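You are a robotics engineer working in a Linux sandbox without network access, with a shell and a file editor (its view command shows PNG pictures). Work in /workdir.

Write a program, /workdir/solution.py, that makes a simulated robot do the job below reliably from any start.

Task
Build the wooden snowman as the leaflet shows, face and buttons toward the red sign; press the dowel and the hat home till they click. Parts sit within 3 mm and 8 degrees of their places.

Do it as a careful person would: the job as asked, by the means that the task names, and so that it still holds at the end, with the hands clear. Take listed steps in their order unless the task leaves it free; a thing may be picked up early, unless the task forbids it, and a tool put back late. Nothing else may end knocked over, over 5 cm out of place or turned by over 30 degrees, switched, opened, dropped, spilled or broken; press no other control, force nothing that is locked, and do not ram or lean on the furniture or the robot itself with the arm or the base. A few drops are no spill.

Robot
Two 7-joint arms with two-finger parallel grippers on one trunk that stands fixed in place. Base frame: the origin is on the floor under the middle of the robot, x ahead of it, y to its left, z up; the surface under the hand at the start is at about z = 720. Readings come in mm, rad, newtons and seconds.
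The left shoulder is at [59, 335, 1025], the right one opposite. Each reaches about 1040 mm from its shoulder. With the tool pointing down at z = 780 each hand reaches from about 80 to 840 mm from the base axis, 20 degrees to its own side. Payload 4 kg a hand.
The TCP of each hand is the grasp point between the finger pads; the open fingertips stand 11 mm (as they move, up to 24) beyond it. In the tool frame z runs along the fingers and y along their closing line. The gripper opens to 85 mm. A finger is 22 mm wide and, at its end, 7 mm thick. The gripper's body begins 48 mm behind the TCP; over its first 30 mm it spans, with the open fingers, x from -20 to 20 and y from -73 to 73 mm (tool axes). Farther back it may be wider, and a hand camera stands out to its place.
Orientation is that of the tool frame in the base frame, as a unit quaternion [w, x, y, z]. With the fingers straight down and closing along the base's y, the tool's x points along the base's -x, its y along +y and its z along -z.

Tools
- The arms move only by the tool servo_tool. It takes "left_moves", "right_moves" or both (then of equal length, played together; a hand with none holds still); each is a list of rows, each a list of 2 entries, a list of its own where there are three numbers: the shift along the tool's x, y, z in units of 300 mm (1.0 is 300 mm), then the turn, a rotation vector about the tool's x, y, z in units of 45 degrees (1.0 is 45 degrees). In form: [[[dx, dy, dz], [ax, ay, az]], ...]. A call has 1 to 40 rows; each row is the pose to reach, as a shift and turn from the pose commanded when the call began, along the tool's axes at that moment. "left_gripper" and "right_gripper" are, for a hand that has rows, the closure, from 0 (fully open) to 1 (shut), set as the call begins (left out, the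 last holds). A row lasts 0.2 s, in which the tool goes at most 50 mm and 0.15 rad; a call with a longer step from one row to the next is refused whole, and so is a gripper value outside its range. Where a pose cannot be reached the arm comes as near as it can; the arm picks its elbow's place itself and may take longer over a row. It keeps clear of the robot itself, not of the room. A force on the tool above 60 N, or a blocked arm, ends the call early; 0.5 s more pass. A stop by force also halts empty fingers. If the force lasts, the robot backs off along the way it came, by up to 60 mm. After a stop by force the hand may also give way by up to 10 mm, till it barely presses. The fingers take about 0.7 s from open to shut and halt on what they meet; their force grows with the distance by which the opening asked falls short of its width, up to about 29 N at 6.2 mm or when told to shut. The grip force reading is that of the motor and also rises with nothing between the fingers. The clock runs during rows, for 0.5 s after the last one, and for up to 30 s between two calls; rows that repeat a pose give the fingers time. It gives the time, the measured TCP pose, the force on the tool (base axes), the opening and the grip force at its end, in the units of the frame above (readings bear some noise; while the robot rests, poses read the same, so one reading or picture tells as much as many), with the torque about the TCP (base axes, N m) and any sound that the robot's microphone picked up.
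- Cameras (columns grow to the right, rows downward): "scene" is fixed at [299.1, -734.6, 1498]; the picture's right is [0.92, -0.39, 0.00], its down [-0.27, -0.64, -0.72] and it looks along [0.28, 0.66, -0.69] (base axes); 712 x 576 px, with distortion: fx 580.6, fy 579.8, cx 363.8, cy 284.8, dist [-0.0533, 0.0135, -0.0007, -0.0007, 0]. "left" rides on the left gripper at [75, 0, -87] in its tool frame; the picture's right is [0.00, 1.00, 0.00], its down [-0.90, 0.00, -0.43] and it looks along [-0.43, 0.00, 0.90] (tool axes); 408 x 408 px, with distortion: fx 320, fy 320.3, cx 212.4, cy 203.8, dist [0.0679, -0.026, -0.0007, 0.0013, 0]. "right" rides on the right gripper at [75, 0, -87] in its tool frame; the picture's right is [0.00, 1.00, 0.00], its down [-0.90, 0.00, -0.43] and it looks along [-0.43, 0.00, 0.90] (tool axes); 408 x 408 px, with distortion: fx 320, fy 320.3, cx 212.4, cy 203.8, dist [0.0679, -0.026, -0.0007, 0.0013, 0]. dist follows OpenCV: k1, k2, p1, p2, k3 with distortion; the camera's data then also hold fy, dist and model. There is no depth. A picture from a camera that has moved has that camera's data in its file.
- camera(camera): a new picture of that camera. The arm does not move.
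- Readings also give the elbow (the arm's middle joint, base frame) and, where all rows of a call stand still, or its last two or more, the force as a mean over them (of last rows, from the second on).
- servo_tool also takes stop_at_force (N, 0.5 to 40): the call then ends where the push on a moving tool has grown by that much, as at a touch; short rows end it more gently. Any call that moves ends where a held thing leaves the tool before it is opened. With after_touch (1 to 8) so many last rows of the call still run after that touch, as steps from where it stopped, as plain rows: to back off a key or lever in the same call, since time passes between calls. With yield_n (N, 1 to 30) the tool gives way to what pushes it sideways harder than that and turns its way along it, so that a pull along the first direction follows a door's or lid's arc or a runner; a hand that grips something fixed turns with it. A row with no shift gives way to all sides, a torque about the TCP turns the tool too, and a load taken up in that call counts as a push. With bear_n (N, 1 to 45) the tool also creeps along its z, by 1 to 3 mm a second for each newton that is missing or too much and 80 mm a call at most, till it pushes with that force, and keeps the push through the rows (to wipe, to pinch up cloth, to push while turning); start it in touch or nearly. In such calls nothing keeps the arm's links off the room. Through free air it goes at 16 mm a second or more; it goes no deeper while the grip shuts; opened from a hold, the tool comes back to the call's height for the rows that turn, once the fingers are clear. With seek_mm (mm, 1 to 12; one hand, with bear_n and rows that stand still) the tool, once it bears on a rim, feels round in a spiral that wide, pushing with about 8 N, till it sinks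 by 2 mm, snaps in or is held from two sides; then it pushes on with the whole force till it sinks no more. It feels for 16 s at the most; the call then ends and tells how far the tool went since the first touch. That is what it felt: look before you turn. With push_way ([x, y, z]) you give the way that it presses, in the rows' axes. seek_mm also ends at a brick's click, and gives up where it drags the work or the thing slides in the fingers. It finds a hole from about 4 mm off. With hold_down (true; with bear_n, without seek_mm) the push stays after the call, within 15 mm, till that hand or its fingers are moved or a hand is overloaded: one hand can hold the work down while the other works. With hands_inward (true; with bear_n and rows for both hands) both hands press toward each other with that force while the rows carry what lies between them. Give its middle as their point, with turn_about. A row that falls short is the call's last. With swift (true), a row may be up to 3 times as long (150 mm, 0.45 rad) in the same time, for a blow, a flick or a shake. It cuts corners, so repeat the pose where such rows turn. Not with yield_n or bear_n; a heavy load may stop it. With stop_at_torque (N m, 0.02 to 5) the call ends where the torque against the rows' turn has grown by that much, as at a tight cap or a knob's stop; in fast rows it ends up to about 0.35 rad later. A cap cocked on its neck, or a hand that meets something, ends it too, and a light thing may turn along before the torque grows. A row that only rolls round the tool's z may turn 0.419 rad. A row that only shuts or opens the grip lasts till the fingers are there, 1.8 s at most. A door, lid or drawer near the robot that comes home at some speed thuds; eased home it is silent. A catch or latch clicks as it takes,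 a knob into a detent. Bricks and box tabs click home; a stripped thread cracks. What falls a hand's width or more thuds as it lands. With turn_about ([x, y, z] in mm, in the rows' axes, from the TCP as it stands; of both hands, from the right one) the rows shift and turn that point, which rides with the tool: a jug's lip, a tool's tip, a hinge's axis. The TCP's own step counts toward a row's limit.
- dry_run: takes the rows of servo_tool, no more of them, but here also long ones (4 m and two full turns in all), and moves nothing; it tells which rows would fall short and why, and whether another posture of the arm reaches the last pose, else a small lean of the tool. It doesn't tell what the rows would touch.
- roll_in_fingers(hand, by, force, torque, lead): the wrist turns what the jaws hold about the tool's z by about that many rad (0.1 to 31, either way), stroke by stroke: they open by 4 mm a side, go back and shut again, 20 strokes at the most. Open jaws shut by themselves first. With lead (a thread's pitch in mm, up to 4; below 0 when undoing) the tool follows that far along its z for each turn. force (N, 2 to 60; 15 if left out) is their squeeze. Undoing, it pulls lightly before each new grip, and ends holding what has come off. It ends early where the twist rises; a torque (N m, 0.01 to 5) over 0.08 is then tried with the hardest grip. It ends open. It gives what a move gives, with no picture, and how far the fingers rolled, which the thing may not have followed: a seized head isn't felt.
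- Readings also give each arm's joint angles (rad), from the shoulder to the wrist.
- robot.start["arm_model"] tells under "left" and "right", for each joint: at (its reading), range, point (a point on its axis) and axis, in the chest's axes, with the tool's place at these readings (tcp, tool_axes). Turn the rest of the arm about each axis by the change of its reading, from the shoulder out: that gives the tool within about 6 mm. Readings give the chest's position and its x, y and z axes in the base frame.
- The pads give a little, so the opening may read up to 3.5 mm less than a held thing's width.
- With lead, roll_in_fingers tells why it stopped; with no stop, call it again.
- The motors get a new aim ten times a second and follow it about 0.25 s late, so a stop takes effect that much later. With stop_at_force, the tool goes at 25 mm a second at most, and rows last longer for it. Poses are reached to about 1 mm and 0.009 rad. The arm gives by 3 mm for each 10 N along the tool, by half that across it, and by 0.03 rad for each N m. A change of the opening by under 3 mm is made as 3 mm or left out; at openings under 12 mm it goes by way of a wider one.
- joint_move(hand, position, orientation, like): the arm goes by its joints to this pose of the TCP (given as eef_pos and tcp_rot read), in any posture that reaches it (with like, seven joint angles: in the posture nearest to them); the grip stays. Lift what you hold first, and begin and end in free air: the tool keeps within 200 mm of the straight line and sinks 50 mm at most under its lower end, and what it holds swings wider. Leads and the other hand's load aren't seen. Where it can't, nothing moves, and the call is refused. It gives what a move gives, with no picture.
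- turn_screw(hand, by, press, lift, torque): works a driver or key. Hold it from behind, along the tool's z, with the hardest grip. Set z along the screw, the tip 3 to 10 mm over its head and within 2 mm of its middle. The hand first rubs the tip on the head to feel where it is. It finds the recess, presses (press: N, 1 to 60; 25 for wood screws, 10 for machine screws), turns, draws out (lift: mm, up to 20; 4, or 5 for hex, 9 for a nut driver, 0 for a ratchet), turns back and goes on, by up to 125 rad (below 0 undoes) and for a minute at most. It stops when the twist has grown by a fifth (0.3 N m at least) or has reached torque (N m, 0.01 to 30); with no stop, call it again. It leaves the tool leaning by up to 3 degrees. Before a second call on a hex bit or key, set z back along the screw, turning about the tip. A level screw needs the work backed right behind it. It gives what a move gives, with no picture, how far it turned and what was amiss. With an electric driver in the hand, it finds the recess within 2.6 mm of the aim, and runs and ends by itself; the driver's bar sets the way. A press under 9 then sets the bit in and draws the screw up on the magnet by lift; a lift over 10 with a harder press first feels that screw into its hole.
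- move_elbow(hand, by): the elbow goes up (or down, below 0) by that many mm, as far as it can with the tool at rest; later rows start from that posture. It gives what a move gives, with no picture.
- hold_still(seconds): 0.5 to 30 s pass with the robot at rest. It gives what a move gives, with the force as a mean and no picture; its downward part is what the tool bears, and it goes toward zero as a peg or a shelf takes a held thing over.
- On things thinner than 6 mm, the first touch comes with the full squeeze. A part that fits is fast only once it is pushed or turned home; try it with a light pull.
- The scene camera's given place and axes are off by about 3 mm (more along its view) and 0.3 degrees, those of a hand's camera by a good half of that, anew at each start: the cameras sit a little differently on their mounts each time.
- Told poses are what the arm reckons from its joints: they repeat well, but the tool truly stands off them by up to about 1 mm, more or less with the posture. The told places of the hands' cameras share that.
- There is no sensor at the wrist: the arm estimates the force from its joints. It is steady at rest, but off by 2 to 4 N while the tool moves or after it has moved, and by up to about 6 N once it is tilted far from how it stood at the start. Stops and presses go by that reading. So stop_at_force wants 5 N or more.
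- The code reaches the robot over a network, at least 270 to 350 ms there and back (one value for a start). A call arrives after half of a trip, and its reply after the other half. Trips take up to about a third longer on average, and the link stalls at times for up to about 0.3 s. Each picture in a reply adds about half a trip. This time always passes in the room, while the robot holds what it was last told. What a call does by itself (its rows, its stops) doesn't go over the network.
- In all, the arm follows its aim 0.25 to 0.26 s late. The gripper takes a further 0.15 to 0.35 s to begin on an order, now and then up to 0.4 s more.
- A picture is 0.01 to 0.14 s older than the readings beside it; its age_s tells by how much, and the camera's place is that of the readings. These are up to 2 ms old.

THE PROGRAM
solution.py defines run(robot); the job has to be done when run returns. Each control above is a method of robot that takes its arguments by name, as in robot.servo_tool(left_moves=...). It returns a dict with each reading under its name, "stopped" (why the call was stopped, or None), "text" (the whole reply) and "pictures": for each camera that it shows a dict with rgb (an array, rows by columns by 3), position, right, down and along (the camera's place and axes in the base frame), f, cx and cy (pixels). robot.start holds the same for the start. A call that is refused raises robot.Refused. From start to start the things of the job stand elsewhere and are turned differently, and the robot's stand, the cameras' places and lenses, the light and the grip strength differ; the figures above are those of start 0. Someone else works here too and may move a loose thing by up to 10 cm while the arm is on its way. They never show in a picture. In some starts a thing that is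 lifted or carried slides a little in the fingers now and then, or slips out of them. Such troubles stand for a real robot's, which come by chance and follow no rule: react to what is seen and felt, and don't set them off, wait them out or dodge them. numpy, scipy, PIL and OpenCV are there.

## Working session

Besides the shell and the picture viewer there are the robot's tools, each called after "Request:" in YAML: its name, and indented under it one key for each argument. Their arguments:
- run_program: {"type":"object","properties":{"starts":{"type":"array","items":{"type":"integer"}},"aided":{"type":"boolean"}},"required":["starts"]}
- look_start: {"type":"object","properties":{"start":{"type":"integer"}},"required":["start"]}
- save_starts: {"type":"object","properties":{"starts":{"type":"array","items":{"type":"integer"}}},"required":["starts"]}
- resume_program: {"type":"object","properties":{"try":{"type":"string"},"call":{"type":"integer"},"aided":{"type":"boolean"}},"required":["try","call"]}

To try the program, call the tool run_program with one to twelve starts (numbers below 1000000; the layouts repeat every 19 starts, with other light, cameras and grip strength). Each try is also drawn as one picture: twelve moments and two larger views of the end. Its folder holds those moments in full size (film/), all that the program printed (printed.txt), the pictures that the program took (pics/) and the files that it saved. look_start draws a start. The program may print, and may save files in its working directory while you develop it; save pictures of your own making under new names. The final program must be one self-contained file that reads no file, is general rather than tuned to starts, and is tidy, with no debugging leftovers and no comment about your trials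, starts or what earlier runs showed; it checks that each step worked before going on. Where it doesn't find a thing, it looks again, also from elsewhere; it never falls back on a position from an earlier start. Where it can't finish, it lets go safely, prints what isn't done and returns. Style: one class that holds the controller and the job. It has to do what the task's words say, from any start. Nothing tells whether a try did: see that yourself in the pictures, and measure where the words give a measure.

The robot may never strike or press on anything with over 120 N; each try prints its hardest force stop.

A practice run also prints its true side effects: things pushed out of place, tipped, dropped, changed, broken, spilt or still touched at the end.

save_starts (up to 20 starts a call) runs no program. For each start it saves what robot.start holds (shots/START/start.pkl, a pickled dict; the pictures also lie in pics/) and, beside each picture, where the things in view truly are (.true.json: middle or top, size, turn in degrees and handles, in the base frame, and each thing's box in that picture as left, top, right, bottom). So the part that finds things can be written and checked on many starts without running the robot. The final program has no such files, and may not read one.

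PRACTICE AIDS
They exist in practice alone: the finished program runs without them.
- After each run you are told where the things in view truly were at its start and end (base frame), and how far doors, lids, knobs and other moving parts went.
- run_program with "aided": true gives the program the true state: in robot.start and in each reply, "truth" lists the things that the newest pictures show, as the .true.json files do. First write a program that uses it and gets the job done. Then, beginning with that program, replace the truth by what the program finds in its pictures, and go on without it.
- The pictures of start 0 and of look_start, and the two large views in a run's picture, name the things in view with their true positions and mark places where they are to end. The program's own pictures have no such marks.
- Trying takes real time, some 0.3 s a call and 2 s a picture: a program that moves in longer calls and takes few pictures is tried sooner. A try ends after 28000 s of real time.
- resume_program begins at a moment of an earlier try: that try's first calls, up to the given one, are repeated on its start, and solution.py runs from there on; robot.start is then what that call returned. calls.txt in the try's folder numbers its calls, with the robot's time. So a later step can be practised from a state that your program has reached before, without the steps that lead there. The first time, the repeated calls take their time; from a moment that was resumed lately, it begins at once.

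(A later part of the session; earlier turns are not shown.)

```bash
cd /workdir && ls && wc -l src/*.py && cat src/b_parts.py
```

```text
dev
pics
runs
shots
simout
solution.py
src
src_046
src_047
src_051
start0
v
   239 src/a_geometry.py
   194 src/b_parts.py
   410 src/c_vision.py
   296 src/e_motion.py
   229 src/f_look.py
   598 src/g_job.py
     4 src/z_run.py
  1970 total


# ---------------------------------------------------------------- the kit's parts

RING = np.array([heading(a) for a in np.arange(0, 360, 7.5)])
TABLE, BOARD, LEAFLET_SLANT = 720.0, 726.0, 26.0
ARM_ELEVATION, TAILS, TAILS_WIDTH = 25.0, -145.0, 20.5
SIGN_AT = pose((44, 0, 17))


def lathe(*profile):
    """Points of a convex body of revolution with these (z, radius) rings."""
    return np.concatenate([RING * radius + Z * z for z, radius in profile])


def rod(radius, start, end, chamfer):
    return lathe((start, radius - chamfer), (start + chamfer, radius), (end - chamfer, radius),
                 (end, radius - chamfer))


def box(frame, *half):
    return carried(frame, np.array(list(itertools.product((-1, 1), repeat=3))) * half)


def mark(at, normal, radius):
    """A round dark place on a surface: a hole or a dot of paint."""
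    return Record(frame=along(at, normal), radius=radius)


def dot(ball_radius, azimuth, elevation, radius):
    way = heading(azimuth, elevation)
    return mark(way * math.sqrt(ball_radius ** 2 - radius ** 2), way, radius)


def bore(half, radius):
    return [mark(Z * half, Z, radius), mark(-Z * half, -Z, radius)]


def shape(colour, radius, half, solids, marks=(), **traits):
    """A part's model. girth bounds it about its axis from wide_from on; raised is its middle's height on its rest;
    a soft part is held at a width, a round one may sit at any turn about its axis, a reversible one either way up.
    It counts as seen when the share `sure` of its outline fits."""
    usual = dict(girth=radius, wide_from=-half, width=2 * radius, raised=None, soft=False, round=False,
                 reversible=False, shown=(-math.inf, math.inf), sure=0.5)
    return Record(colour=colour, radius=radius, half=half, solids=solids, marks=marks, **{**usual, **traits})


def ball(radius, half, dots):
    rings = [(z, math.sqrt(radius ** 2 - z ** 2)) for z in half * np.sin(np.linspace(-1, 1, 17)) / math.sin(1)]
    return shape('white', radius, half, [lathe(*rings)], bore(half, 5.65) + [dot(radius, *spot) for spot in dots],
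                 round=not dots, reversible=not dots)


def twig():
    branches = [carried(along(Z * 19, (0, side * 10.5, 8)), rod(1.9, 0, 13.2, 0.4)) for side in (1, -1)]
    return shape('brown', 3.25, 32, [rod(3.25, -32.3, 31.3, 0.8)] + branches, girth=11, wide_from=17, raised=16,
                 sure=0.68)


def scarf():
    ring = lathe(*[(4 * math.sin(a), 16 + 4 * math.cos(a)) for a in np.linspace(-1.5, 1.5, 11)])
    tails = [box(turn(Z * (TAILS + a)) @ pose(X * 22), 8, 3.5, 2) for a in (13, -13)]
    return shape('red', 20, 4, [ring] + tails, bore(4, 5.5), soft=True, width=36.5)


def cut(part, low, high):
    """The stretch of a part that shows between two places on its axis."""
    solids = [np.clip(solid, (-math.inf, -math.inf, low), (math.inf, math.inf, high)) for solid in part.solids]
    return Record(**{**vars(part), 'solids': solids, 'shown': (low + 0.1, high - 0.1)})


def squashed(part, way, width):
    """A soft part as it looks when it is squeezed to a width along a direction of its own."""
    squeeze = pose(axes=np.eye(3) + (width / (2 * part.radius) - 1) * np.outer(way, way))
    return Record(**{**vars(part), 'solids': [carried(squeeze, solid) for solid in part.solids],
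                     'marks': [Record(frame=squeeze @ spot.frame, radius=spot.radius) for spot in part.marks]})


PARTS = {
    'stand': shape('wood', 52, 10, [lathe((10, 50.5))], [mark(Z * 10, Z, 5.2)]),
    'sign': shape('red', 7, 7, [box(pose(), 1.5, 24, 7)], girth=24),
    'dowel': shape('wood', 4.85, 78, [rod(4.85, -78, 78, 1)], round=True, reversible=True),
    'large ball': ball(28, 23, []),
    'buttoned ball': ball(23, 19, [(90, ARM_ELEVATION, 3.7), (-90, ARM_ELEVATION, 3.7),
                                   (0, 24, 2.5), (0, 0, 2.5), (0, -24, 2.5)]),
    'scarf': scarf(),
    'head': ball(19, 16, [(0, 0, 3.5), (24, 25, 2.0), (-24, 25, 2.0), (37, -20, 1.3), (-37, -20, 1.3),
                          (19, -32, 1.3), (-19, -32, 1.3), (0, -35, 1.3)]),
    'brim': shape('dark', 23, 2.5, [rod(23, -2.5, 2.5, 0.5)], bore(2.5, 6), raised=11.5, round=True, reversible=True),
    'crown': shape('dark and green', 14.8, 13, [lathe((-13, 14.7), (12, 14.5), (13, 13.5))], round=True, sure=0.6),
    'nose': shape('orange', 5.5, 20, [lathe((-8.3, 5.5), (4.5, 5.5), (20.5, 1.5)), rod(3.2, -19.4, -7, 0.8)],
                  raised=16, sure=0.7),
    'left twig': twig(),
    'right twig': twig(),
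}
STANDING_DOWEL, DOWEL_TOP = cut(PARTS['dowel'], -48, 80), cut(PARTS['dowel'], 58, 80)

# The leaflet's steps: the height of each stacked part over the stand's middle, and for each plugged part its host,
# the direction of its socket and how far its middle lies from the host's.
STACKED = {'dowel': 74, 'large ball': 33, 'buttoned ball': 75, 'scarf': 98, 'head': 118, 'brim': 136.5, 'crown': 152}
PLUGGED = {'nose': ('head', heading(0), 27), 'left twig': ('buttoned ball', heading(-90, ARM_ELEVATION), 40),
           'right twig': ('buttoned ball', heading(90, ARM_ELEVATION), 40)}
STEPS = [*STACKED, *PLUGGED]
HOSTS = {**dict.fromkeys(STACKED, 'dowel'), 'dowel': 'stand', **{name: entry[0] for name, entry in PLUGGED.items()}}
PRESSED, FACING, TWIGS = ('dowel', 'crown'), ('buttoned ball', 'scarf', 'head'), ('left twig', 'right twig')
SOCKET_DEPTH = 13.0

# How far a part that has a front may be turned before it is set right.
LEEWAY = {'buttoned ball': 2.5, 'scarf': 4, 'head': 3}

# What the kit's parts rest on at first, as cylinders along each part: radius, half length and height of the middle.
RESTS = {'dowel': (12.5, 15, 15), 'brim': (18, 4.5, 4.5), 'nose': (11, 18, 8), **dict.fromkeys(TWIGS, (8, 27, 10))}


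def distance_from(part, frame, points):
    """How far points lie outside the cylinders, or the ball, that hold a part."""
    local = (points - place(frame)) @ frame[:3, :3]
    out, up = norm(local[..., :2]), local[..., 2]
    gap = np.minimum(*(np.hypot(np.maximum(out - radius, 0), up - np.clip(up, low, part.half))
                       for radius, low in ((part.radius, -part.half), (part.girth, part.wide_from))))
    return np.maximum(gap, norm(local) - part.radius) if part.colour == 'white' else gap


def balls_of(part, frame):
    """Balls (x, y, z, radius) that cover a part."""
    size = min(part.girth, part.half)
    centres = RING[::6] * (part.girth - size) if part.girth > part.half else \
        np.outer(np.linspace(-1, 1, 9) * (part.half - size), Z)
    return np.column_stack([carried(frame, centres), np.full(len(centres), size)])


def solids_of(part, frame):
    return [carried(frame, solid) for solid in part.solids]


def underside(part, frame):
    """The height of a part's lowest point."""
    return min(solid[:, 2].min() for solid in solids_of(part, frame))


def restings(name):
    """The ways in which a part may rest over the origin, the usual one first: (model, poses)."""
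    part = PARTS[name]
    standing = [pose(Z * (BOARD + part.half))]

    def lying(height, yaws, slope=0):
        return [along(Z * (BOARD + height), heading(yaw, slope), Z) for yaw in yaws]
    if name in PLUGGED:
        leaning = [frame for slope in (-33, 33) for frame in lying(part.raised, range(0, 360, 10), slope)]
        return [(part, lying(height, range(0, 360, 10))) for height in (part.raised, part.radius)] + [(part, leaning)]
    return {'dowel': [(STANDING_DOWEL, standing), (part, lying(part.radius, range(0, 180, 4)))],
            'scarf': [(part, [standing[0] @ turn(Z * yaw) for yaw in range(0, 360, 15)])],
            'brim': [(part, [pose(Z * (BOARD + PARTS['brim'].raised))]), (part, standing)],
            'crown': [(part, standing), (part, lying(part.radius, range(0, 180, 15)))]}.get(name, [(part, standing)])


def righted(name, frame):
    """Of the poses in which a part looks the same, the one whose z, or for a plugged part whose x, is most up."""
    if name == 'nose' or name in ('dowel', 'crown') and abs(frame[2, 2]) < 0.5:
        return along(place(frame), frame[:3, 2], Z)
    if name in PLUGGED:
        return frame if frame[2, 0] > 0 else frame @ turn(Z * 180)
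    if frame[2, 2] < 0 and (PARTS[name].reversible or name == 'scarf'):
        return frame @ turn(heading(TAILS) * 180)
    return frame


def holds(name, on_rest, under_head):
    """The ways to take a part: (pose of the fingertips' middle in its frame, how far short of it they may stay, cost).

    A plugged part is taken with a corner of the fingertips between the posts of its rest. The nose shoots out of
    a grip on its cone, so it goes into the head only from the board, where the pads can lie flat on its thick end.
    Under the head the scarf is taken by its tails."""
    def by_corner(at, below, tilt, roll, azimuth=0):
        return along((-below, 0, at), X, -Z) @ tool((0, 0, 0), azimuth, tilt, roll) @ pose(X * (11 if roll else -11))
    if name == 'nose':
        flat = [] if on_rest else [(by_corner(19.5, 4.5, tilt, 0), 1.5, 5 - tilt) for tilt in (0, 5)]
        return flat + [(by_corner(-6, 4.5, 45, roll, azimuth), 1.5, 20) for roll in (0, 180) for azimuth in (0, 180)]
    if name in TWIGS:
        return [(by_corner(6.3 - 3.5 * math.tan(math.radians(tilt)), 3.5, tilt, 180), 2.5, abs(tilt - 62))
                for tilt in (57, 62, 66)] + [(by_corner(4, 3.5, 0, roll), 2.5, 20) for roll in (0, 180)]
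    if under_head:
        return [(tool(heading(TAILS) * 22.5 - Z * 2.5, TAILS + 180, tilt, roll) @ pose(X * (-11 if roll else 11)), 1,
                 abs(tilt - 10) + roll / 10) for tilt in (0, 5, 10, 17) for roll in (0, 180)]
    azimuths, aside = range(0, 360, 15), 5 if name in ('scarf', 'brim') else 0
    ways = [(0, tilt, 10) for tilt in range(0, 181, 15)]
    if name == 'scarf':
        azimuths = [TAILS + a + b for a in (0, 180) for b in range(-30, 31, 10)]
        ways = [(0, tilt, 10) for tilt in (0, 5, 10, 15)]
    elif name == 'dowel':
        ways = [(66, tilt, 10) for tilt in (0, 15, 30)] + [(-20, 60, 16), (-20, 75, 13), (-20, 90, 10)]
    return [(tool(Z * at, azimuth, tilt, roll) @ pose((np.sign(tilt) * (aside if roll else -aside), 0, 12)), spare,
             0.3 * min(tilt, 180 - tilt) + 10 * (roll == 0))
            for azimuth in azimuths for at, tilt, spare in ways for roll in (180, 0)]
```

```bash
cd /workdir && cat src/g_job.py
```

```text
    # ------------------------------------------------------------ planning

    def seat(self, name):
        """The pose in which the leaflet shows a part."""
        if name in PLUGGED:
            host, way, distance = PLUGGED[name]
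            return self.where[host] @ along(way * distance, way, Z)
        return self.where['stand'] @ pose(Z * STACKED[name])

    def is_mounted(self, name, frame):
        """Whether a part at this pose is in the stand, on the dowel or in its socket, home or not."""
        if name in PLUGGED and PLUGGED[name][0] not in self.built or name != 'dowel' and 'dowel' not in self.built:
            return False
        offset = inverse(self.seat(name)) @ frame
        return norm(place(offset)[:2]) < 10 and abs(offset[2, 2]) > 0.9 and place(offset)[2] > -6 \
            and self.depth(name, frame) > 0

    def depth(self, name, frame):
        """How far a part's leading end is past the mouth."""
        return (place(frame) - self.mouth(name)) @ self.way_in(name) + PARTS[name].half

    def mouth(self, name):
        """Where a part's leading end meets what it goes onto or into."""
        host = HOSTS[name]
        way, reach = (PLUGGED[name][1], PARTS[host].radius) if name in PLUGGED else (Z, PARTS[host].half)
        return place(self.where[host] @ pose(way * reach))

    def way_in(self, name):
        return -self.seat(name)[:3, 2]

    def way_out(self, name, frame):
        """The straight shift that takes a part from a pose into free air."""
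        if not self.is_mounted(name, frame):
            return frame[:3, 2] * 45 if name == 'dowel' and frame[2, 2] > 0.9 else Z * 25
        return self.mouth(name) - self.way_in(name) * (PARTS[name].half + 10) - place(frame)

    def grasps(self, name, frame):
        """The tool poses, in a part's frame, that take it as deep as the fingertips may go, and their costs."""
        part, mounted = PARTS[name], self.is_mounted(name, frame)
        on_rest = self.on_rest(name, frame)
        up, height = Z, frame[2, 3] - (BOARD if on_rest or mounted and name in PLUGGED else underside(part, frame))
        if name == 'scarf':
            up, height = frame[:3, 2], math.inf if self.under_head(name) else part.half
        corners = box(pose(), 11, part.radius + 12, 0)
        tools, costs = [], []
        for hold, spare, cost in holds(name, on_rest, self.under_head(name)):
            hold = turn(Z * bearing(frame[2]) * (name in PLUGGED)) @ hold
            at = frame @ hold
            if at[2, 2] < (0.1 if mounted else -0.35) and abs(at[2, 1]) < 0.5:
                room = height + ((carried(at, corners) - place(frame)) @ up).min() - min(2, 0.06 * height)
                short = max(0, -room / max(-at[:3, 2] @ up, 0.1))
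                if short < spare:
                    tools.append(hold @ pose(-Z * (short + fingertip(self.jaws(name)[0]))))
                    costs.append(cost + 60 / (spare + 2 - short) + 100 * abs(at[2, 1]))
        return np.array(tools).reshape(-1, 4, 4), np.array(costs)

    def rate(self, hand, name, frame, tools):
        """The cost of each way to hold a part at a pose and on the way out of it; infinite where it can't be done."""
        costs, at = np.full(len(tools), np.inf), frame @ tools
        fair = (at[:, 2, 2] < 0.2) & (abs(at[:, 2, 1]) < 0.95)
        if fair.any():
            at = at[fair]
            out = Z if name in self.built else self.way_out(name, frame)
            goals = np.concatenate([at, moved(at, out), at @ pose(-Z * 50)])
            joints, room = postures(self.arms[hand], goals)
            gap = np.minimum(*(self.clearance(hand, joints, opening, (name, name + ' rest', 'other arm'))
                               for opening in self.jaws(name)))
            each = np.where((room > 0.15) & (gap > 0.3), cramp(room) + 2 * np.maximum(10 - gap, 0), np.inf)
            costs[fair] = each.reshape(3, -1).max(0)
        return costs

    def jaws(self, name):
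        """The opening at which a part is held, and the one with which the fingers come and go."""
        part = PARTS[name]
        if self.under_head(name):
            return TAILS_WIDTH, TAILS_WIDTH + 8
        return part.width, 2 * part.radius + min(16, 2.5 * part.radius)

    def seats(self, name, hand):
        """The poses on the snowman to which a hand could bring a part next, with their costs."""
        part, seat, frame = PARTS[name], self.seat(name), self.where[name]
        if name in PLUGGED:
            return [(seat @ turn(Z * roll * SIDE[hand] * (name == 'nose')), 60 - roll) for roll in (60, 52)]
        if part.round:
            return [(seat @ turn(Z * yaw), 0) for yaw in range(0, 360, 30)]
        off = abs(turn_of(inverse(seat) @ frame)[2]) if self.is_mounted(name, frame) and frame[2, 2] > 0 else 360
        yaws = [*range(-180, -30, 30), -30, -20, -10, 10, 20, *range(30, 180, 30)]
        return [(seat, 0)] + [(seat @ turn(Z * yaw), 100 + abs(yaw)) for yaw in yaws if abs(yaw) < off - 10]

    def stopovers(self, name):
        """The poses on the board from which a part may be easier to bring to its seat, with their costs."""
        frame = self.where[name]
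        ways = [] if name == 'dowel' and frame[2, 2] > 0.9 else [pose(axes=frame[:3, :3])]
        roll = turn(Z * bearing(frame[2]))
        if name in PLUGGED:
            ways = [along((0, 0, 0), X, Z) @ inverse(roll)]
        elif name != 'dowel':
            tipped = [turn(heading(bearing(frame[:3, 2]) + a) * 90) @ ways[0] for a in range(0, 360, 45)]
            ways += [pose()] + [way for way in tipped if way[2, 2] > frame[2, 2] + 0.7]
        for way in sorted(ways, key=lambda way: -way[2, 2]):
            for target in self.on_board(name, way):
                upright = 200 * way[2, 2] + 60 * way[2, 0]
                yield target, self.best_move(name, target @ roll, self.seats).cost if name in PLUGGED else -upright

    def on_board(self, name, attitude):
        """Poses of a part, tilted like this, at the two places in reach of both hands that lie most freely."""
        spots = np.array([(x, y, BOARD) for x in range(460, 620, 20) for y in range(-240, 241, 20)], float)
        room = np.minimum(self.gaps(spots + Z * 15), [2 * self.within_board(spot) for spot in spots])
        way = pose(axes=attitude[:3, :3])
        return [pose(spots[side][room[side].argmax()] - Z * underside(PARTS[name], way)) @ turn(Z * yaw) @ way
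                for side in (spots[:, 1] > 0, spots[:, 1] < 0) for yaw in range(0, 360, 60)]

    def best_move(self, name, frame, targets):
        """The best hand and grip that bring a part from a pose to one of its targets, and that target."""
        best = Record(cost=np.inf)
        tools, costs = self.grasps(name, frame)
        for earlier in self.tried if len(tools) else ():
            offsets = inverse(earlier) @ frame @ tools
            costs = costs + 25 * (norm(place(offsets)) + norm(turn_of(offsets)) < 25)
        for hand in HANDS:
            pick = costs + self.rate(hand, name, frame, tools)
            for target, cost in targets(name, hand):
                usable = np.flatnonzero(pick + cost < best.cost)
                totals = cost + pick[usable] + self.rate(hand, name, target, tools[usable])
                if totals.min(initial=np.inf) < best.cost:
                    grip = inverse(tools[usable[totals.argmin()]])
                    best = Record(cost=totals.min(), hand=hand, grip=grip, target=target)
        return best

    def plan(self, name):
        """How to bring a part to its seat, or else to a stopover."""
        best = self.best_move(name, self.where[name], self.seats)
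        if best.cost == np.inf and name not in self.built:
            stopovers = list(self.stopovers(name))
            best = self.best_move(name, self.where[name], lambda *_: stopovers)
        if best.cost == np.inf:
            raise RuntimeError(f'no hand can get at the {name}')
        return best

    # ------------------------------------------------------------ handling

    def take(self, name, hand, grip):
        """Takes hold of a part, after a last look that it is still there."""
        part, frame = PARTS[name], self.where[name]
        self.tried.append(frame @ inverse(grip))
        if not self.go(hand, self.tried[-1] @ pose(-Z * 50), self.jaws(name)[1]):
            raise RuntimeError(f'there is no free way to the {name}')
        view = self.unhidden(self.picture(hand), frame, (name,))
        spread = [2, 2, 0.2, 0, 0, 0 if part.round else 1]
        seen, share = recognised(self.model(name, frame), [frame], [view], spread, 20)
        self.trace(name, seen, share, 0, [view])
        sight = unit(place(frame) - place(view.camera))
        across = np.cross(sight, np.cross(place(seen) - place(frame), sight))
        if share < 0.45 or norm(across) > 5:
            raise RuntimeError(f'the {name} is no longer where it was')
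        seen = moved(frame, across * [0.5, 0.5, 0])
        at = seen @ inverse(grip)
        self.move(hand, at @ pose(-Z * 9), step=12)
        if self.push(hand, at, at[:3, 2], 3, step=5) > 4:
            self.draw_back(hand, name)
            raise RuntimeError(f'the fingers met something on their way to the {name}')
        self.grip(name, hand, seen)

    def grip(self, name, hand, frame):
        """Shuts the fingers on a part that lies between them."""
        width = self.jaws(name)[0]
        if PARTS[name].soft:
            self.squeeze(hand, width - 1)
        else:
            self.set_opening(hand, 0)
        if not -5 < self.opening(hand) - width < 2:
            self.draw_back(hand, name)
            raise RuntimeError(f'the fingers missed the {name}')
        grip = inverse(self.tool(hand)) @ frame
        self.held[hand] = Record(name=name, grip=moved(grip, -Y * grip[1, 3]), width=self.opening(hand),
                                 taken_at=self.tool(hand))
        del self.where[name]

    def let_go(self, hand):
        """Opens the fingers and draws them back."""
        load, self.held[hand] = self.held[hand], None
        self.where[load.name] = self.tool(hand) @ load.grip
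        self.draw_back(hand, load.name)

    def draw_back(self, hand, name):
        """Opens the fingers just wide enough for a part and takes them off it."""
        self.set_opening(hand, self.jaws(name)[1])
        self.move(hand, self.aim[hand] @ pose(-Z * 45), step=12)

    def see_load(self, hand, view):
        """Measures how the held part sits in the fingers, in a view from either hand; tells what share of it fits."""
        load, at = self.held[hand], self.tool(hand)
        frame = at @ load.grip
        part = PARTS[load.name]
        if part.soft:
            part = squashed(part, load.grip[1, :3], self.opening(hand))
        elif load.name in PLUGGED and self.is_mounted(load.name, frame):
            part = cut(part, self.depth(load.name, frame) + 2 - part.half, 99)
        axes = along(place(frame), Z - at[:3, 1] * at[2, 1], np.cross(at[:3, 1], Z))[:3, :3]
        spread = [2, 0, 2, 0, 3, 0] if view.hand != hand else [0, 0.6, 0, 0, 0, 2] if load.name in PLUGGED \
            else [0.6, 0.6, 2, 1, 2, 3]
        seen, share = fit(part, frame, [view], spread, axes)
        if share < 0.7 and (load.name in STACKED or view.hand != hand):
            starts = [turned(frame, axes[:, 1] * angle, place(at) + axes[:, 2] * 10) for angle in range(-30, 31, 10)]
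            fits = [fit(part, match(part, start, view, 30, level=False)[1], [view], [4, 1, 4, 2, 6, 2], axes)
                    for start in starts]
            slid = max(fits, key=lambda entry: entry[1])
            if slid[1] > max(0.55, share + 0.12) and (view.hand == hand or self.confirms(hand, part, slid[0])):
                seen, share = slid
        self.trace(load.name, seen, share, 0, [view], part)
        if share > 0.45:
            load.grip = inverse(at) @ seen
        return share

    def confirms(self, hand, part, frame):
        """Whether a hand's own camera shows the part that it holds at this pose."""
        return fit(part, frame, [self.picture(hand)], [0.7, 0.7, 0.7, 1.5, 1.5, 1.5], reaches=(4, 2.5, 1.5))[1] > 0.65

    def hover(self, hand, target, elsewhere):
        """Brings the held part near its target, to where the hand's camera sees past it to the mouth."""
        load = self.held[hand]
        part, mouth = PARTS[load.name], self.mouth(load.name)
        at = moved(target, self.way_out(load.name, target)) @ inverse(load.grip)
        shifts = np.array(list(itertools.product(range(-60, 61, 12), range(-60, 61, 12), (0, 20, 40))))
        shifts = np.concatenate([shifts - at[:3, 2] * back for back in (0, 60, 120)])
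        sights = (mouth - place(at) - shifts) @ at[:3, :3] - CAMERA_AT
        between = CAMERA_AT + sights[:, None] * np.linspace(0.3, 1, 24)[:, None]
        balls = gripper_balls(self.opening(hand))
        if load.name == 'scarf':
            balls = np.vstack([balls, [[*tail.mean(0), 10] for tail in solids_of(part, load.grip)[1:]]])
        gap = np.minimum(distance_from(part, load.grip, between),
                         (norm(between[..., None, :] - balls[:, :3]) - balls[:, 3]).min(-1) - 2)
        if load.name in PLUGGED:
            gap = np.minimum(gap, 6 + self.gaps(carried(at, between) + shifts[:, None], (HOSTS[load.name],)))
        off_centre = np.degrees(np.arccos(unit(sights) @ CAMERA_WAY))
        usable = (gap.min(-1) > 9) & (off_centre < 26)
        if elsewhere:
            usable &= norm(place(at) + shifts - place(self.aim[hand])) > 30
        end_on = (unit(sights) @ at[2, :3] < -0.91) & (HOSTS[load.name] == 'dowel')
        costs = np.where(usable, norm(shifts) + off_centre + 60 * end_on, np.inf)
        choices = [(moved(at, shifts[i]), costs[i]) for i in np.argsort(costs)[:120] if usable[i]]
        if not self.go_to_best(hand, choices, margin=5):
            raise RuntimeError(f'there is no free way to the snowman with the {load.name}')

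    def see_host(self, host, view, least):
        """Measures the stand and a part on it in a view; tells whether at least this share of that part fitted."""
        for name in dict.fromkeys(('stand', host)):
            frame = self.where[name]
            model = DOWEL_TOP if name == 'dowel' else self.model(name, frame)
            top = frame @ pose(Z * model.half)
            spread = [2, 2, 0.3, 1, 1, 3] if model.colour == 'white' else [2, 2, 0.3, 0, 0, 0]
            seen, share = recognised(model, [frame], [self.unhidden(view, top, (name,))], spread, 12)
            self.trace(name, seen, share, 0, [view], model)
            if share < least and name == host:
                return False
            if name == 'dowel':
                foot = place(self.seat(name) @ pose(-Z * model.half))
                way = unit(place(seen @ pose(Z * model.half)) - foot)
                self.where[name] = along(foot + way * model.half, way)
            elif name == host and name != 'stand':
                self.where[name] = seen
            elif share > 0.6:
< truncated lines 264-303 >
...f tight:
                    self.push(hand, moved(home, way * 2), way, 16)
                else:
                    self.move(hand, moved(home, -way * min(7, (place(home) - place(entry)) @ way - 16)), step=6)
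                    self.push(hand, home, way, 3, step=4)
                self.trace_push(name, -self.depth(name, self.tool(hand) @ load.grip))
                if self.depth(name, self.tool(hand) @ load.grip) > 7:
                    return
            self.move(hand, entry, step=6)
        raise RuntimeError(f'the {name} does not go in')

    def watch(self, hand):
        """Measures the held part and its host with the other hand's camera, from the side."""
        load = self.held[hand]
        host, way = HOSTS[load.name], self.way_in(load.name)
        best_rise = 25 if load.name == 'nose' else 5
        eyes = [(heading(bearing(way) + side * aside, rise), 1.5 * abs(aside - 95) + abs(rise - best_rise))
                for side in (1, -1) for aside in range(65, 126, 10) for rise in (5, 15, 25, 35, 45)]
        view = self.look(self.mouth(load.name), eyes, 140, [OTHER[hand]], (host,))
        view = covered(view, [carried(self.tool(hand), solid) for solid in finger_solids(self.opening(hand))], 4)
        if self.see_load(hand, self.unhidden(view, self.tool(hand) @ load.grip, ())) <= 0.45:
            raise RuntimeError(f'cannot see how the {load.name} sits in the fingers')
        frame, sides = self.where[host], self.model(host, self.where[host])
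        view = self.unhidden(covered(view, solids_of(PARTS[load.name], self.tool(hand) @ load.grip), 4), frame, (host,))
        axes = along(place(frame), Z, way)[:3, :3]
        seen, share = max((fit(sides, moved(frame, axes[:, 0] * shift), [view], [3, 0, 2, 0, 1, 0], axes)
                           for shift in (0, -4, 4)), key=lambda entry: entry[1])
        self.trace(host, seen, share, 0, [view], sides)
        if share < 0.5:
            raise RuntimeError(f'the {host} is not where it was')
        level = Z * (frame[2, 3] - seen[2, 3])
        self.where[host] = moved(seen, level)
        load.grip = inverse(self.tool(hand)) @ moved(self.tool(hand) @ load.grip, level)

    def plug(self, hand):
        """Plugs the held part into its socket and lets it go, while the other hand holds the snowman down."""
        load, other = self.held[hand], OTHER[hand]
        name = load.name
        full = self.depth(name, self.seat(name))

        def at(depth, up=0, aside=0):
            return self.seat(name) @ pose((up, aside, full - depth)) @ inverse(load.grip)

        def reached():
            return self.depth(name, self.tool(hand) @ load.grip)

        def advance(goal, limit):
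            self.push(hand, goal, self.way_in(name), limit, place(load.grip @ pose(-Z * PARTS[name].half)))
            self.trace_push(name, -reached())
        if not self.is_mounted(name, self.tool(hand) @ load.grip):
            self.sight(hand)
            if not self.go(hand, at(-12)):
                raise RuntimeError(f'there is no free way to the snowman with the {name}')
        with contextlib.suppress(LookupError):
            self.watch(hand)
        self.prodded.add(name)
        with contextlib.ExitStack() as helping:
            with contextlib.suppress(LookupError):
                helping.enter_context(self.pressing('crown', 10, [other], [at(reached()), at(full)]))
            for offset in ((0, 0), (0, 1.3), (0, -1.3), (1.1, 0), (-1.1, 0)):
                if reached() < 7.5 or not self.is_mounted(name, self.tool(hand) @ load.grip):
                    self.move(hand, at(-6, *offset), step=6)
                    advance(at(6.5, *offset), 4)
                if reached() >= 5:
                    advance(at(full + 1, *offset), 4)
                if reached() >= 7.5:
                    return self.let_go(hand)
            self.move(hand, at(-12), step=6)
        raise RuntimeError(f'the {name} does not go in')

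    def pinch(self):
        """Presses the nose home by pinching it and the head, which leaves the loose stand where it is."""
        way = self.way_in('nose')
        back = place(self.where['head']) + way * PARTS['head'].radius
        span, now = ((back - place(frame)) @ way + PARTS['nose'].half
                     for frame in (self.seat('nose'), self.where['nose']))
        middle = back - way * now / 2
        tilts = (72, 69) if self.built & set(TWIGS) else (85, 80, 90)
        choices = [(tool(middle - Z * (90 - tilt) / 8, bearing(way) + side * 90, tilt, roll) @ pose(-Z * 69),
                    abs(tilt - tilts[0]) + 20 * (roll == 0)) for side in (1, -1) for tilt in tilts for roll in (180, 0)]
        hand = self.nearest_to(middle, choices, FULL_OPENING, 5)
        self.park(OTHER[hand])
        start = self.aim[hand]
        self.move(hand, start @ pose(Z * 60), step=10)
        self.set_opening(hand, span - 5)
        self.trace_push('nose', self.opening(hand))
        if span - 3 < self.opening(hand) < span + 0.8:
            self.home.add('nose')
        self.set_opening(hand, FULL_OPENING)
        self.move(hand, start, step=12)
        self.where['nose'] = self.seat('nose')

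    def press_twigs(self):
        """Presses both twigs home at once, each hand bearing the other one's push."""
        twigs, end = dict(zip(HANDS, TWIGS)), pose(Z * PARTS['left twig'].half)
        for hand, name in twigs.items():
            at = tool(place(self.where[name] @ end), bearing(self.way_in(name)), 90 - ARM_ELEVATION, 180)
            self.nearest_to(place(at), [(at @ pose(-Z * (fingertip(0) + 15)), 0)], 0, 5, [hand])

        def advance(shifts):
            rows = [[[0, 0, shift / 300], [0, 0, 0]] for shift in shifts]
            self.note(self.robot.servo_tool(left_moves=rows, right_moves=rows))
            self.aim = {hand: self.tool(hand) for hand in HANDS}
        advance([5, 10, *range(12, 27), 26, 26])
        short = sum((place(self.seat(name) @ end) - place(self.tool(hand) @ pose(Z * fingertip(0)))) @ self.way_in(name)
                    for hand, name in twigs.items())
        self.trace_push('twigs', short)
        if -4.5 < short < 0.8:
            self.home.update(TWIGS)
        advance([*range(-1, -15, -2), -20, -35, -50, -50])

    def spin(self, hand, target):
        """Turns the held part on the dowel, as far toward the target as the arm can."""
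        lift = Z * (0 if 'crown' in self.built else 1.5)
        start = moved(self.aim[hand], lift)
        frame = self.tool(hand) @ self.held[hand].grip
        angle = wrapped(bearing(target[:3, 0]) - bearing(frame[:3, 0]))
        path = [turned(start, Z * a, place(frame)) for a in np.linspace(0, angle, 2 + int(abs(angle) / 4))]
        while len(path) > 1 and followed(self.arms[hand], self.joints(hand), path) is None:
            path.pop()
        self.servo(hand, path + [moved(path[-1], -lift)] * 2)

    def set_down(self, hand, targets):
        """Stands the held part on the board, at the handiest of some poses."""
        load = self.held[hand]
        if not self.go_to_best(hand, [(moved(at @ inverse(load.grip), Z * 25), 0) for at in targets], margin=0):
            raise LookupError('there is no free way to a free place on the board')
        target = moved(self.aim[hand] @ load.grip, -Z * 25)
        self.see_load(hand, self.picture(hand))
        self.push(hand, target @ inverse(load.grip), -Z, 3, step=6)

    def carry(self, name):
        """Takes a part and brings it to its seat, or else to a place from which that is easier."""
        for other in [other for other in STEPS if other not in (name, *self.built) and other in self.where]:
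            if distance_from(PARTS[other], self.where[other], place(self.where[name])) < PARTS[name].girth + 25:
                self.inspect(other)
        plan = self.plan(name)
        hand, frame = plan.hand, self.where[name]
        self.trace_plan(name, plan)
        self.park(OTHER[hand])
        self.take(name, hand, plan.grip)
        if not self.is_mounted(name, plan.target):
            self.move(hand, moved(self.aim[hand], self.way_out(name, frame)), step=10)
            self.set_down(hand, [plan.target])
        elif name in PLUGGED:
            if not self.is_mounted(name, frame):
                self.move(hand, moved(self.aim[hand], self.way_out(name, frame)), step=10)
            self.held[hand].grip = self.held[hand].grip @ inverse(plan.target) @ self.seat(name)
            return self.plug(hand)
        elif self.is_mounted(name, frame) and frame[2, 2] * plan.target[2, 2] > 0.9:
            self.home.discard('nose')
            self.spin(hand, plan.target)
        else:
            self.move(hand, moved(self.aim[hand], self.way_out(name, frame)), step=10)
            self.insert(hand, plan.target)
        self.let_go(hand)

    @contextlib.contextmanager
    def pressing(self, name, limit, hands=HANDS, others=()):
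        """Presses on top of a part with the tips of the shut fingers, clear of these poses of the other hand.

        A part that is pressed for its own sake is also brought onto the stand's axis."""
        top = pose(Z * PARTS[name].half)
        end, home = place(self.where[name] @ top), place(self.seat(name) @ top)
        own, wide = gripper_balls(0), gripper_balls(25)
        choices = []
        for azimuth, tilt in itertools.product(range(0, 360, 15), (0, 10, 20, 30, 45, 60)):
            at = tool(end, azimuth, tilt, 180) @ pose((11 if tilt else 0, 0, -fingertip(0)))
            gap = min([50] + [(norm(carried(at, own[:, :3])[:, None] - carried(other, wide[:, :3]))
                               - own[:, 3:] - wide[:, 3]).min() for other in others])
            if gap > 12:
                choices.append((moved(at, Z * 12), tilt + 4 * max(0, 28 - gap)))
        hand = self.nearest_to(end, choices, 0, 3, hands)
        at = moved(self.aim[hand], -Z * 12)
        tip = place(inverse(at) @ pose(end))
        self.push(hand, moved(at, -Z * 1.5), -Z, 1.5, tip, step=4)
        shift = np.zeros(3) if others else home - end
        self.push(hand, moved(at, shift - Z * 3), -Z, limit, tip, stay=True)
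        self.trace_push(name, place(self.tool(hand))[2] - place(at)[2] + 3)
        self.where[name] = moved(self.where[name], shift)
        try:
            yield
        finally:
            self.move(hand, self.slack[hand], step=8)
            self.move(hand, moved(self.aim[hand], Z * 25), step=8)

    def press(self, name):
        """Presses a part home."""
        with self.pressing(name, 48 if name in PRESSED and name not in self.home else 10):
            pass

    # ------------------------------------------------------------ the job

    def amend(self, name):
        """Does the next thing that a part needs as it was last seen; tells whether it needed anything."""
        frame = self.where[name]
        offset = inverse(self.seat(name)) @ frame
        proud, aside, twist = place(offset)[2], norm(place(offset)[:2]), abs(turn_of(offset)[2])
        loose = not self.is_mounted(name, frame) or offset[2, 2] < 0 or name in TWIGS and (proud > 6 or twist > 20)
        if loose and name in self.prodded:
            self.prodded.remove(name)
            self.do_step(HOSTS[name])
        elif loose:
            self.home.discard(name)
            self.carry(name)
        elif name == 'nose' and (name not in self.home or proud > (3.5 if self.handled[-1] == name else 1.6)):
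            self.pinch()
        elif name == TWIGS[-1] and not self.home.issuperset(TWIGS):
            self.press_twigs()
        elif name in PRESSED and name not in self.home or name == 'crown' and aside > 2:
            self.press(name)
        elif name in STACKED and name not in (*PRESSED, *self.built) and proud > 2:
            self.press(name)
        elif name in FACING and twist > LEEWAY[name] + 2 * self.under_head(name):
            self.carry(name)
        else:
            return False
        self.handled.append(name)
        return True

    def free_hands(self):
        """Puts down whatever the hands hold."""
        for hand, load in self.held.items():
            if load and not self.is_mounted(load.name, self.tool(hand) @ load.grip):
                try:
                    self.set_down(hand, self.on_board(load.name, load.taken_at @ load.grip))
                except LookupError:
                    drop = underside(PARTS[load.name], self.tool(hand) @ load.grip) - TABLE
                    self.push(hand, moved(self.aim[hand], -Z * drop), -Z, 3, step=6)
            if load:
                self.let_go(hand)

    @contextlib.contextmanager
    def attempt(self, what):
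        """Reports whatever goes wrong inside instead of passing it on."""
        try:
            yield
        except Exception as trouble:
            print(f'{what}: {trouble}')

    def do_step(self, name):
        """Works on one step of the leaflet until its part is seen to be right; tells whether it is."""
        self.tried.clear()
        for again in range(TRIES):
            with self.attempt(name):
                self.free_hands()
                if again:
                    self.find_stand()
                self.locate(name)
                if not self.amend(name):
                    self.built.add(name)
                    return True
        return False

    def prepare(self):
        """Finds the things and gets to know the cameras; tells whether it could."""
        for _ in range(4):
            with self.attempt('first look'):
                self.where.clear()
                self.survey(['stand'])
                for hand in HANDS:
                    if hand not in self.calibrated:
                        self.calibrate(hand)
                return True
        return False

    def review(self, names):
        """Looks built parts over and rights them, till a round needs no handling; tells which stay wrong."""
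        for _ in range(3):
            handled, wrong = len(self.handled), []
            for name in names:
                self.built -= {name} & set(PLUGGED)
                if not self.do_step(name):
                    wrong.append(name)
            if len(self.handled) == handled:
                break
        return wrong

    def follow_leaflet(self):
        """Takes the steps in their order, and tells which are not done."""
        for number, name in enumerate(STEPS):
            if name == 'head':
                self.review(FACING[:-1])
            if not self.do_step(name):
                return STEPS[number:]
        return self.review((*FACING, 'crown', *PLUGGED))

    def build(self):
        """Does the job, clears the hands away and tells how it went."""
        undone = self.follow_leaflet() if self.prepare() else STEPS
        with self.attempt('letting go'):
            self.free_hands()
        for hand in HANDS:
            with self.attempt(f'{hand} hand'):
                self.park(hand)
        print('Not done: ' + ', '.join(undone) if undone else 'The snowman is built.')
```

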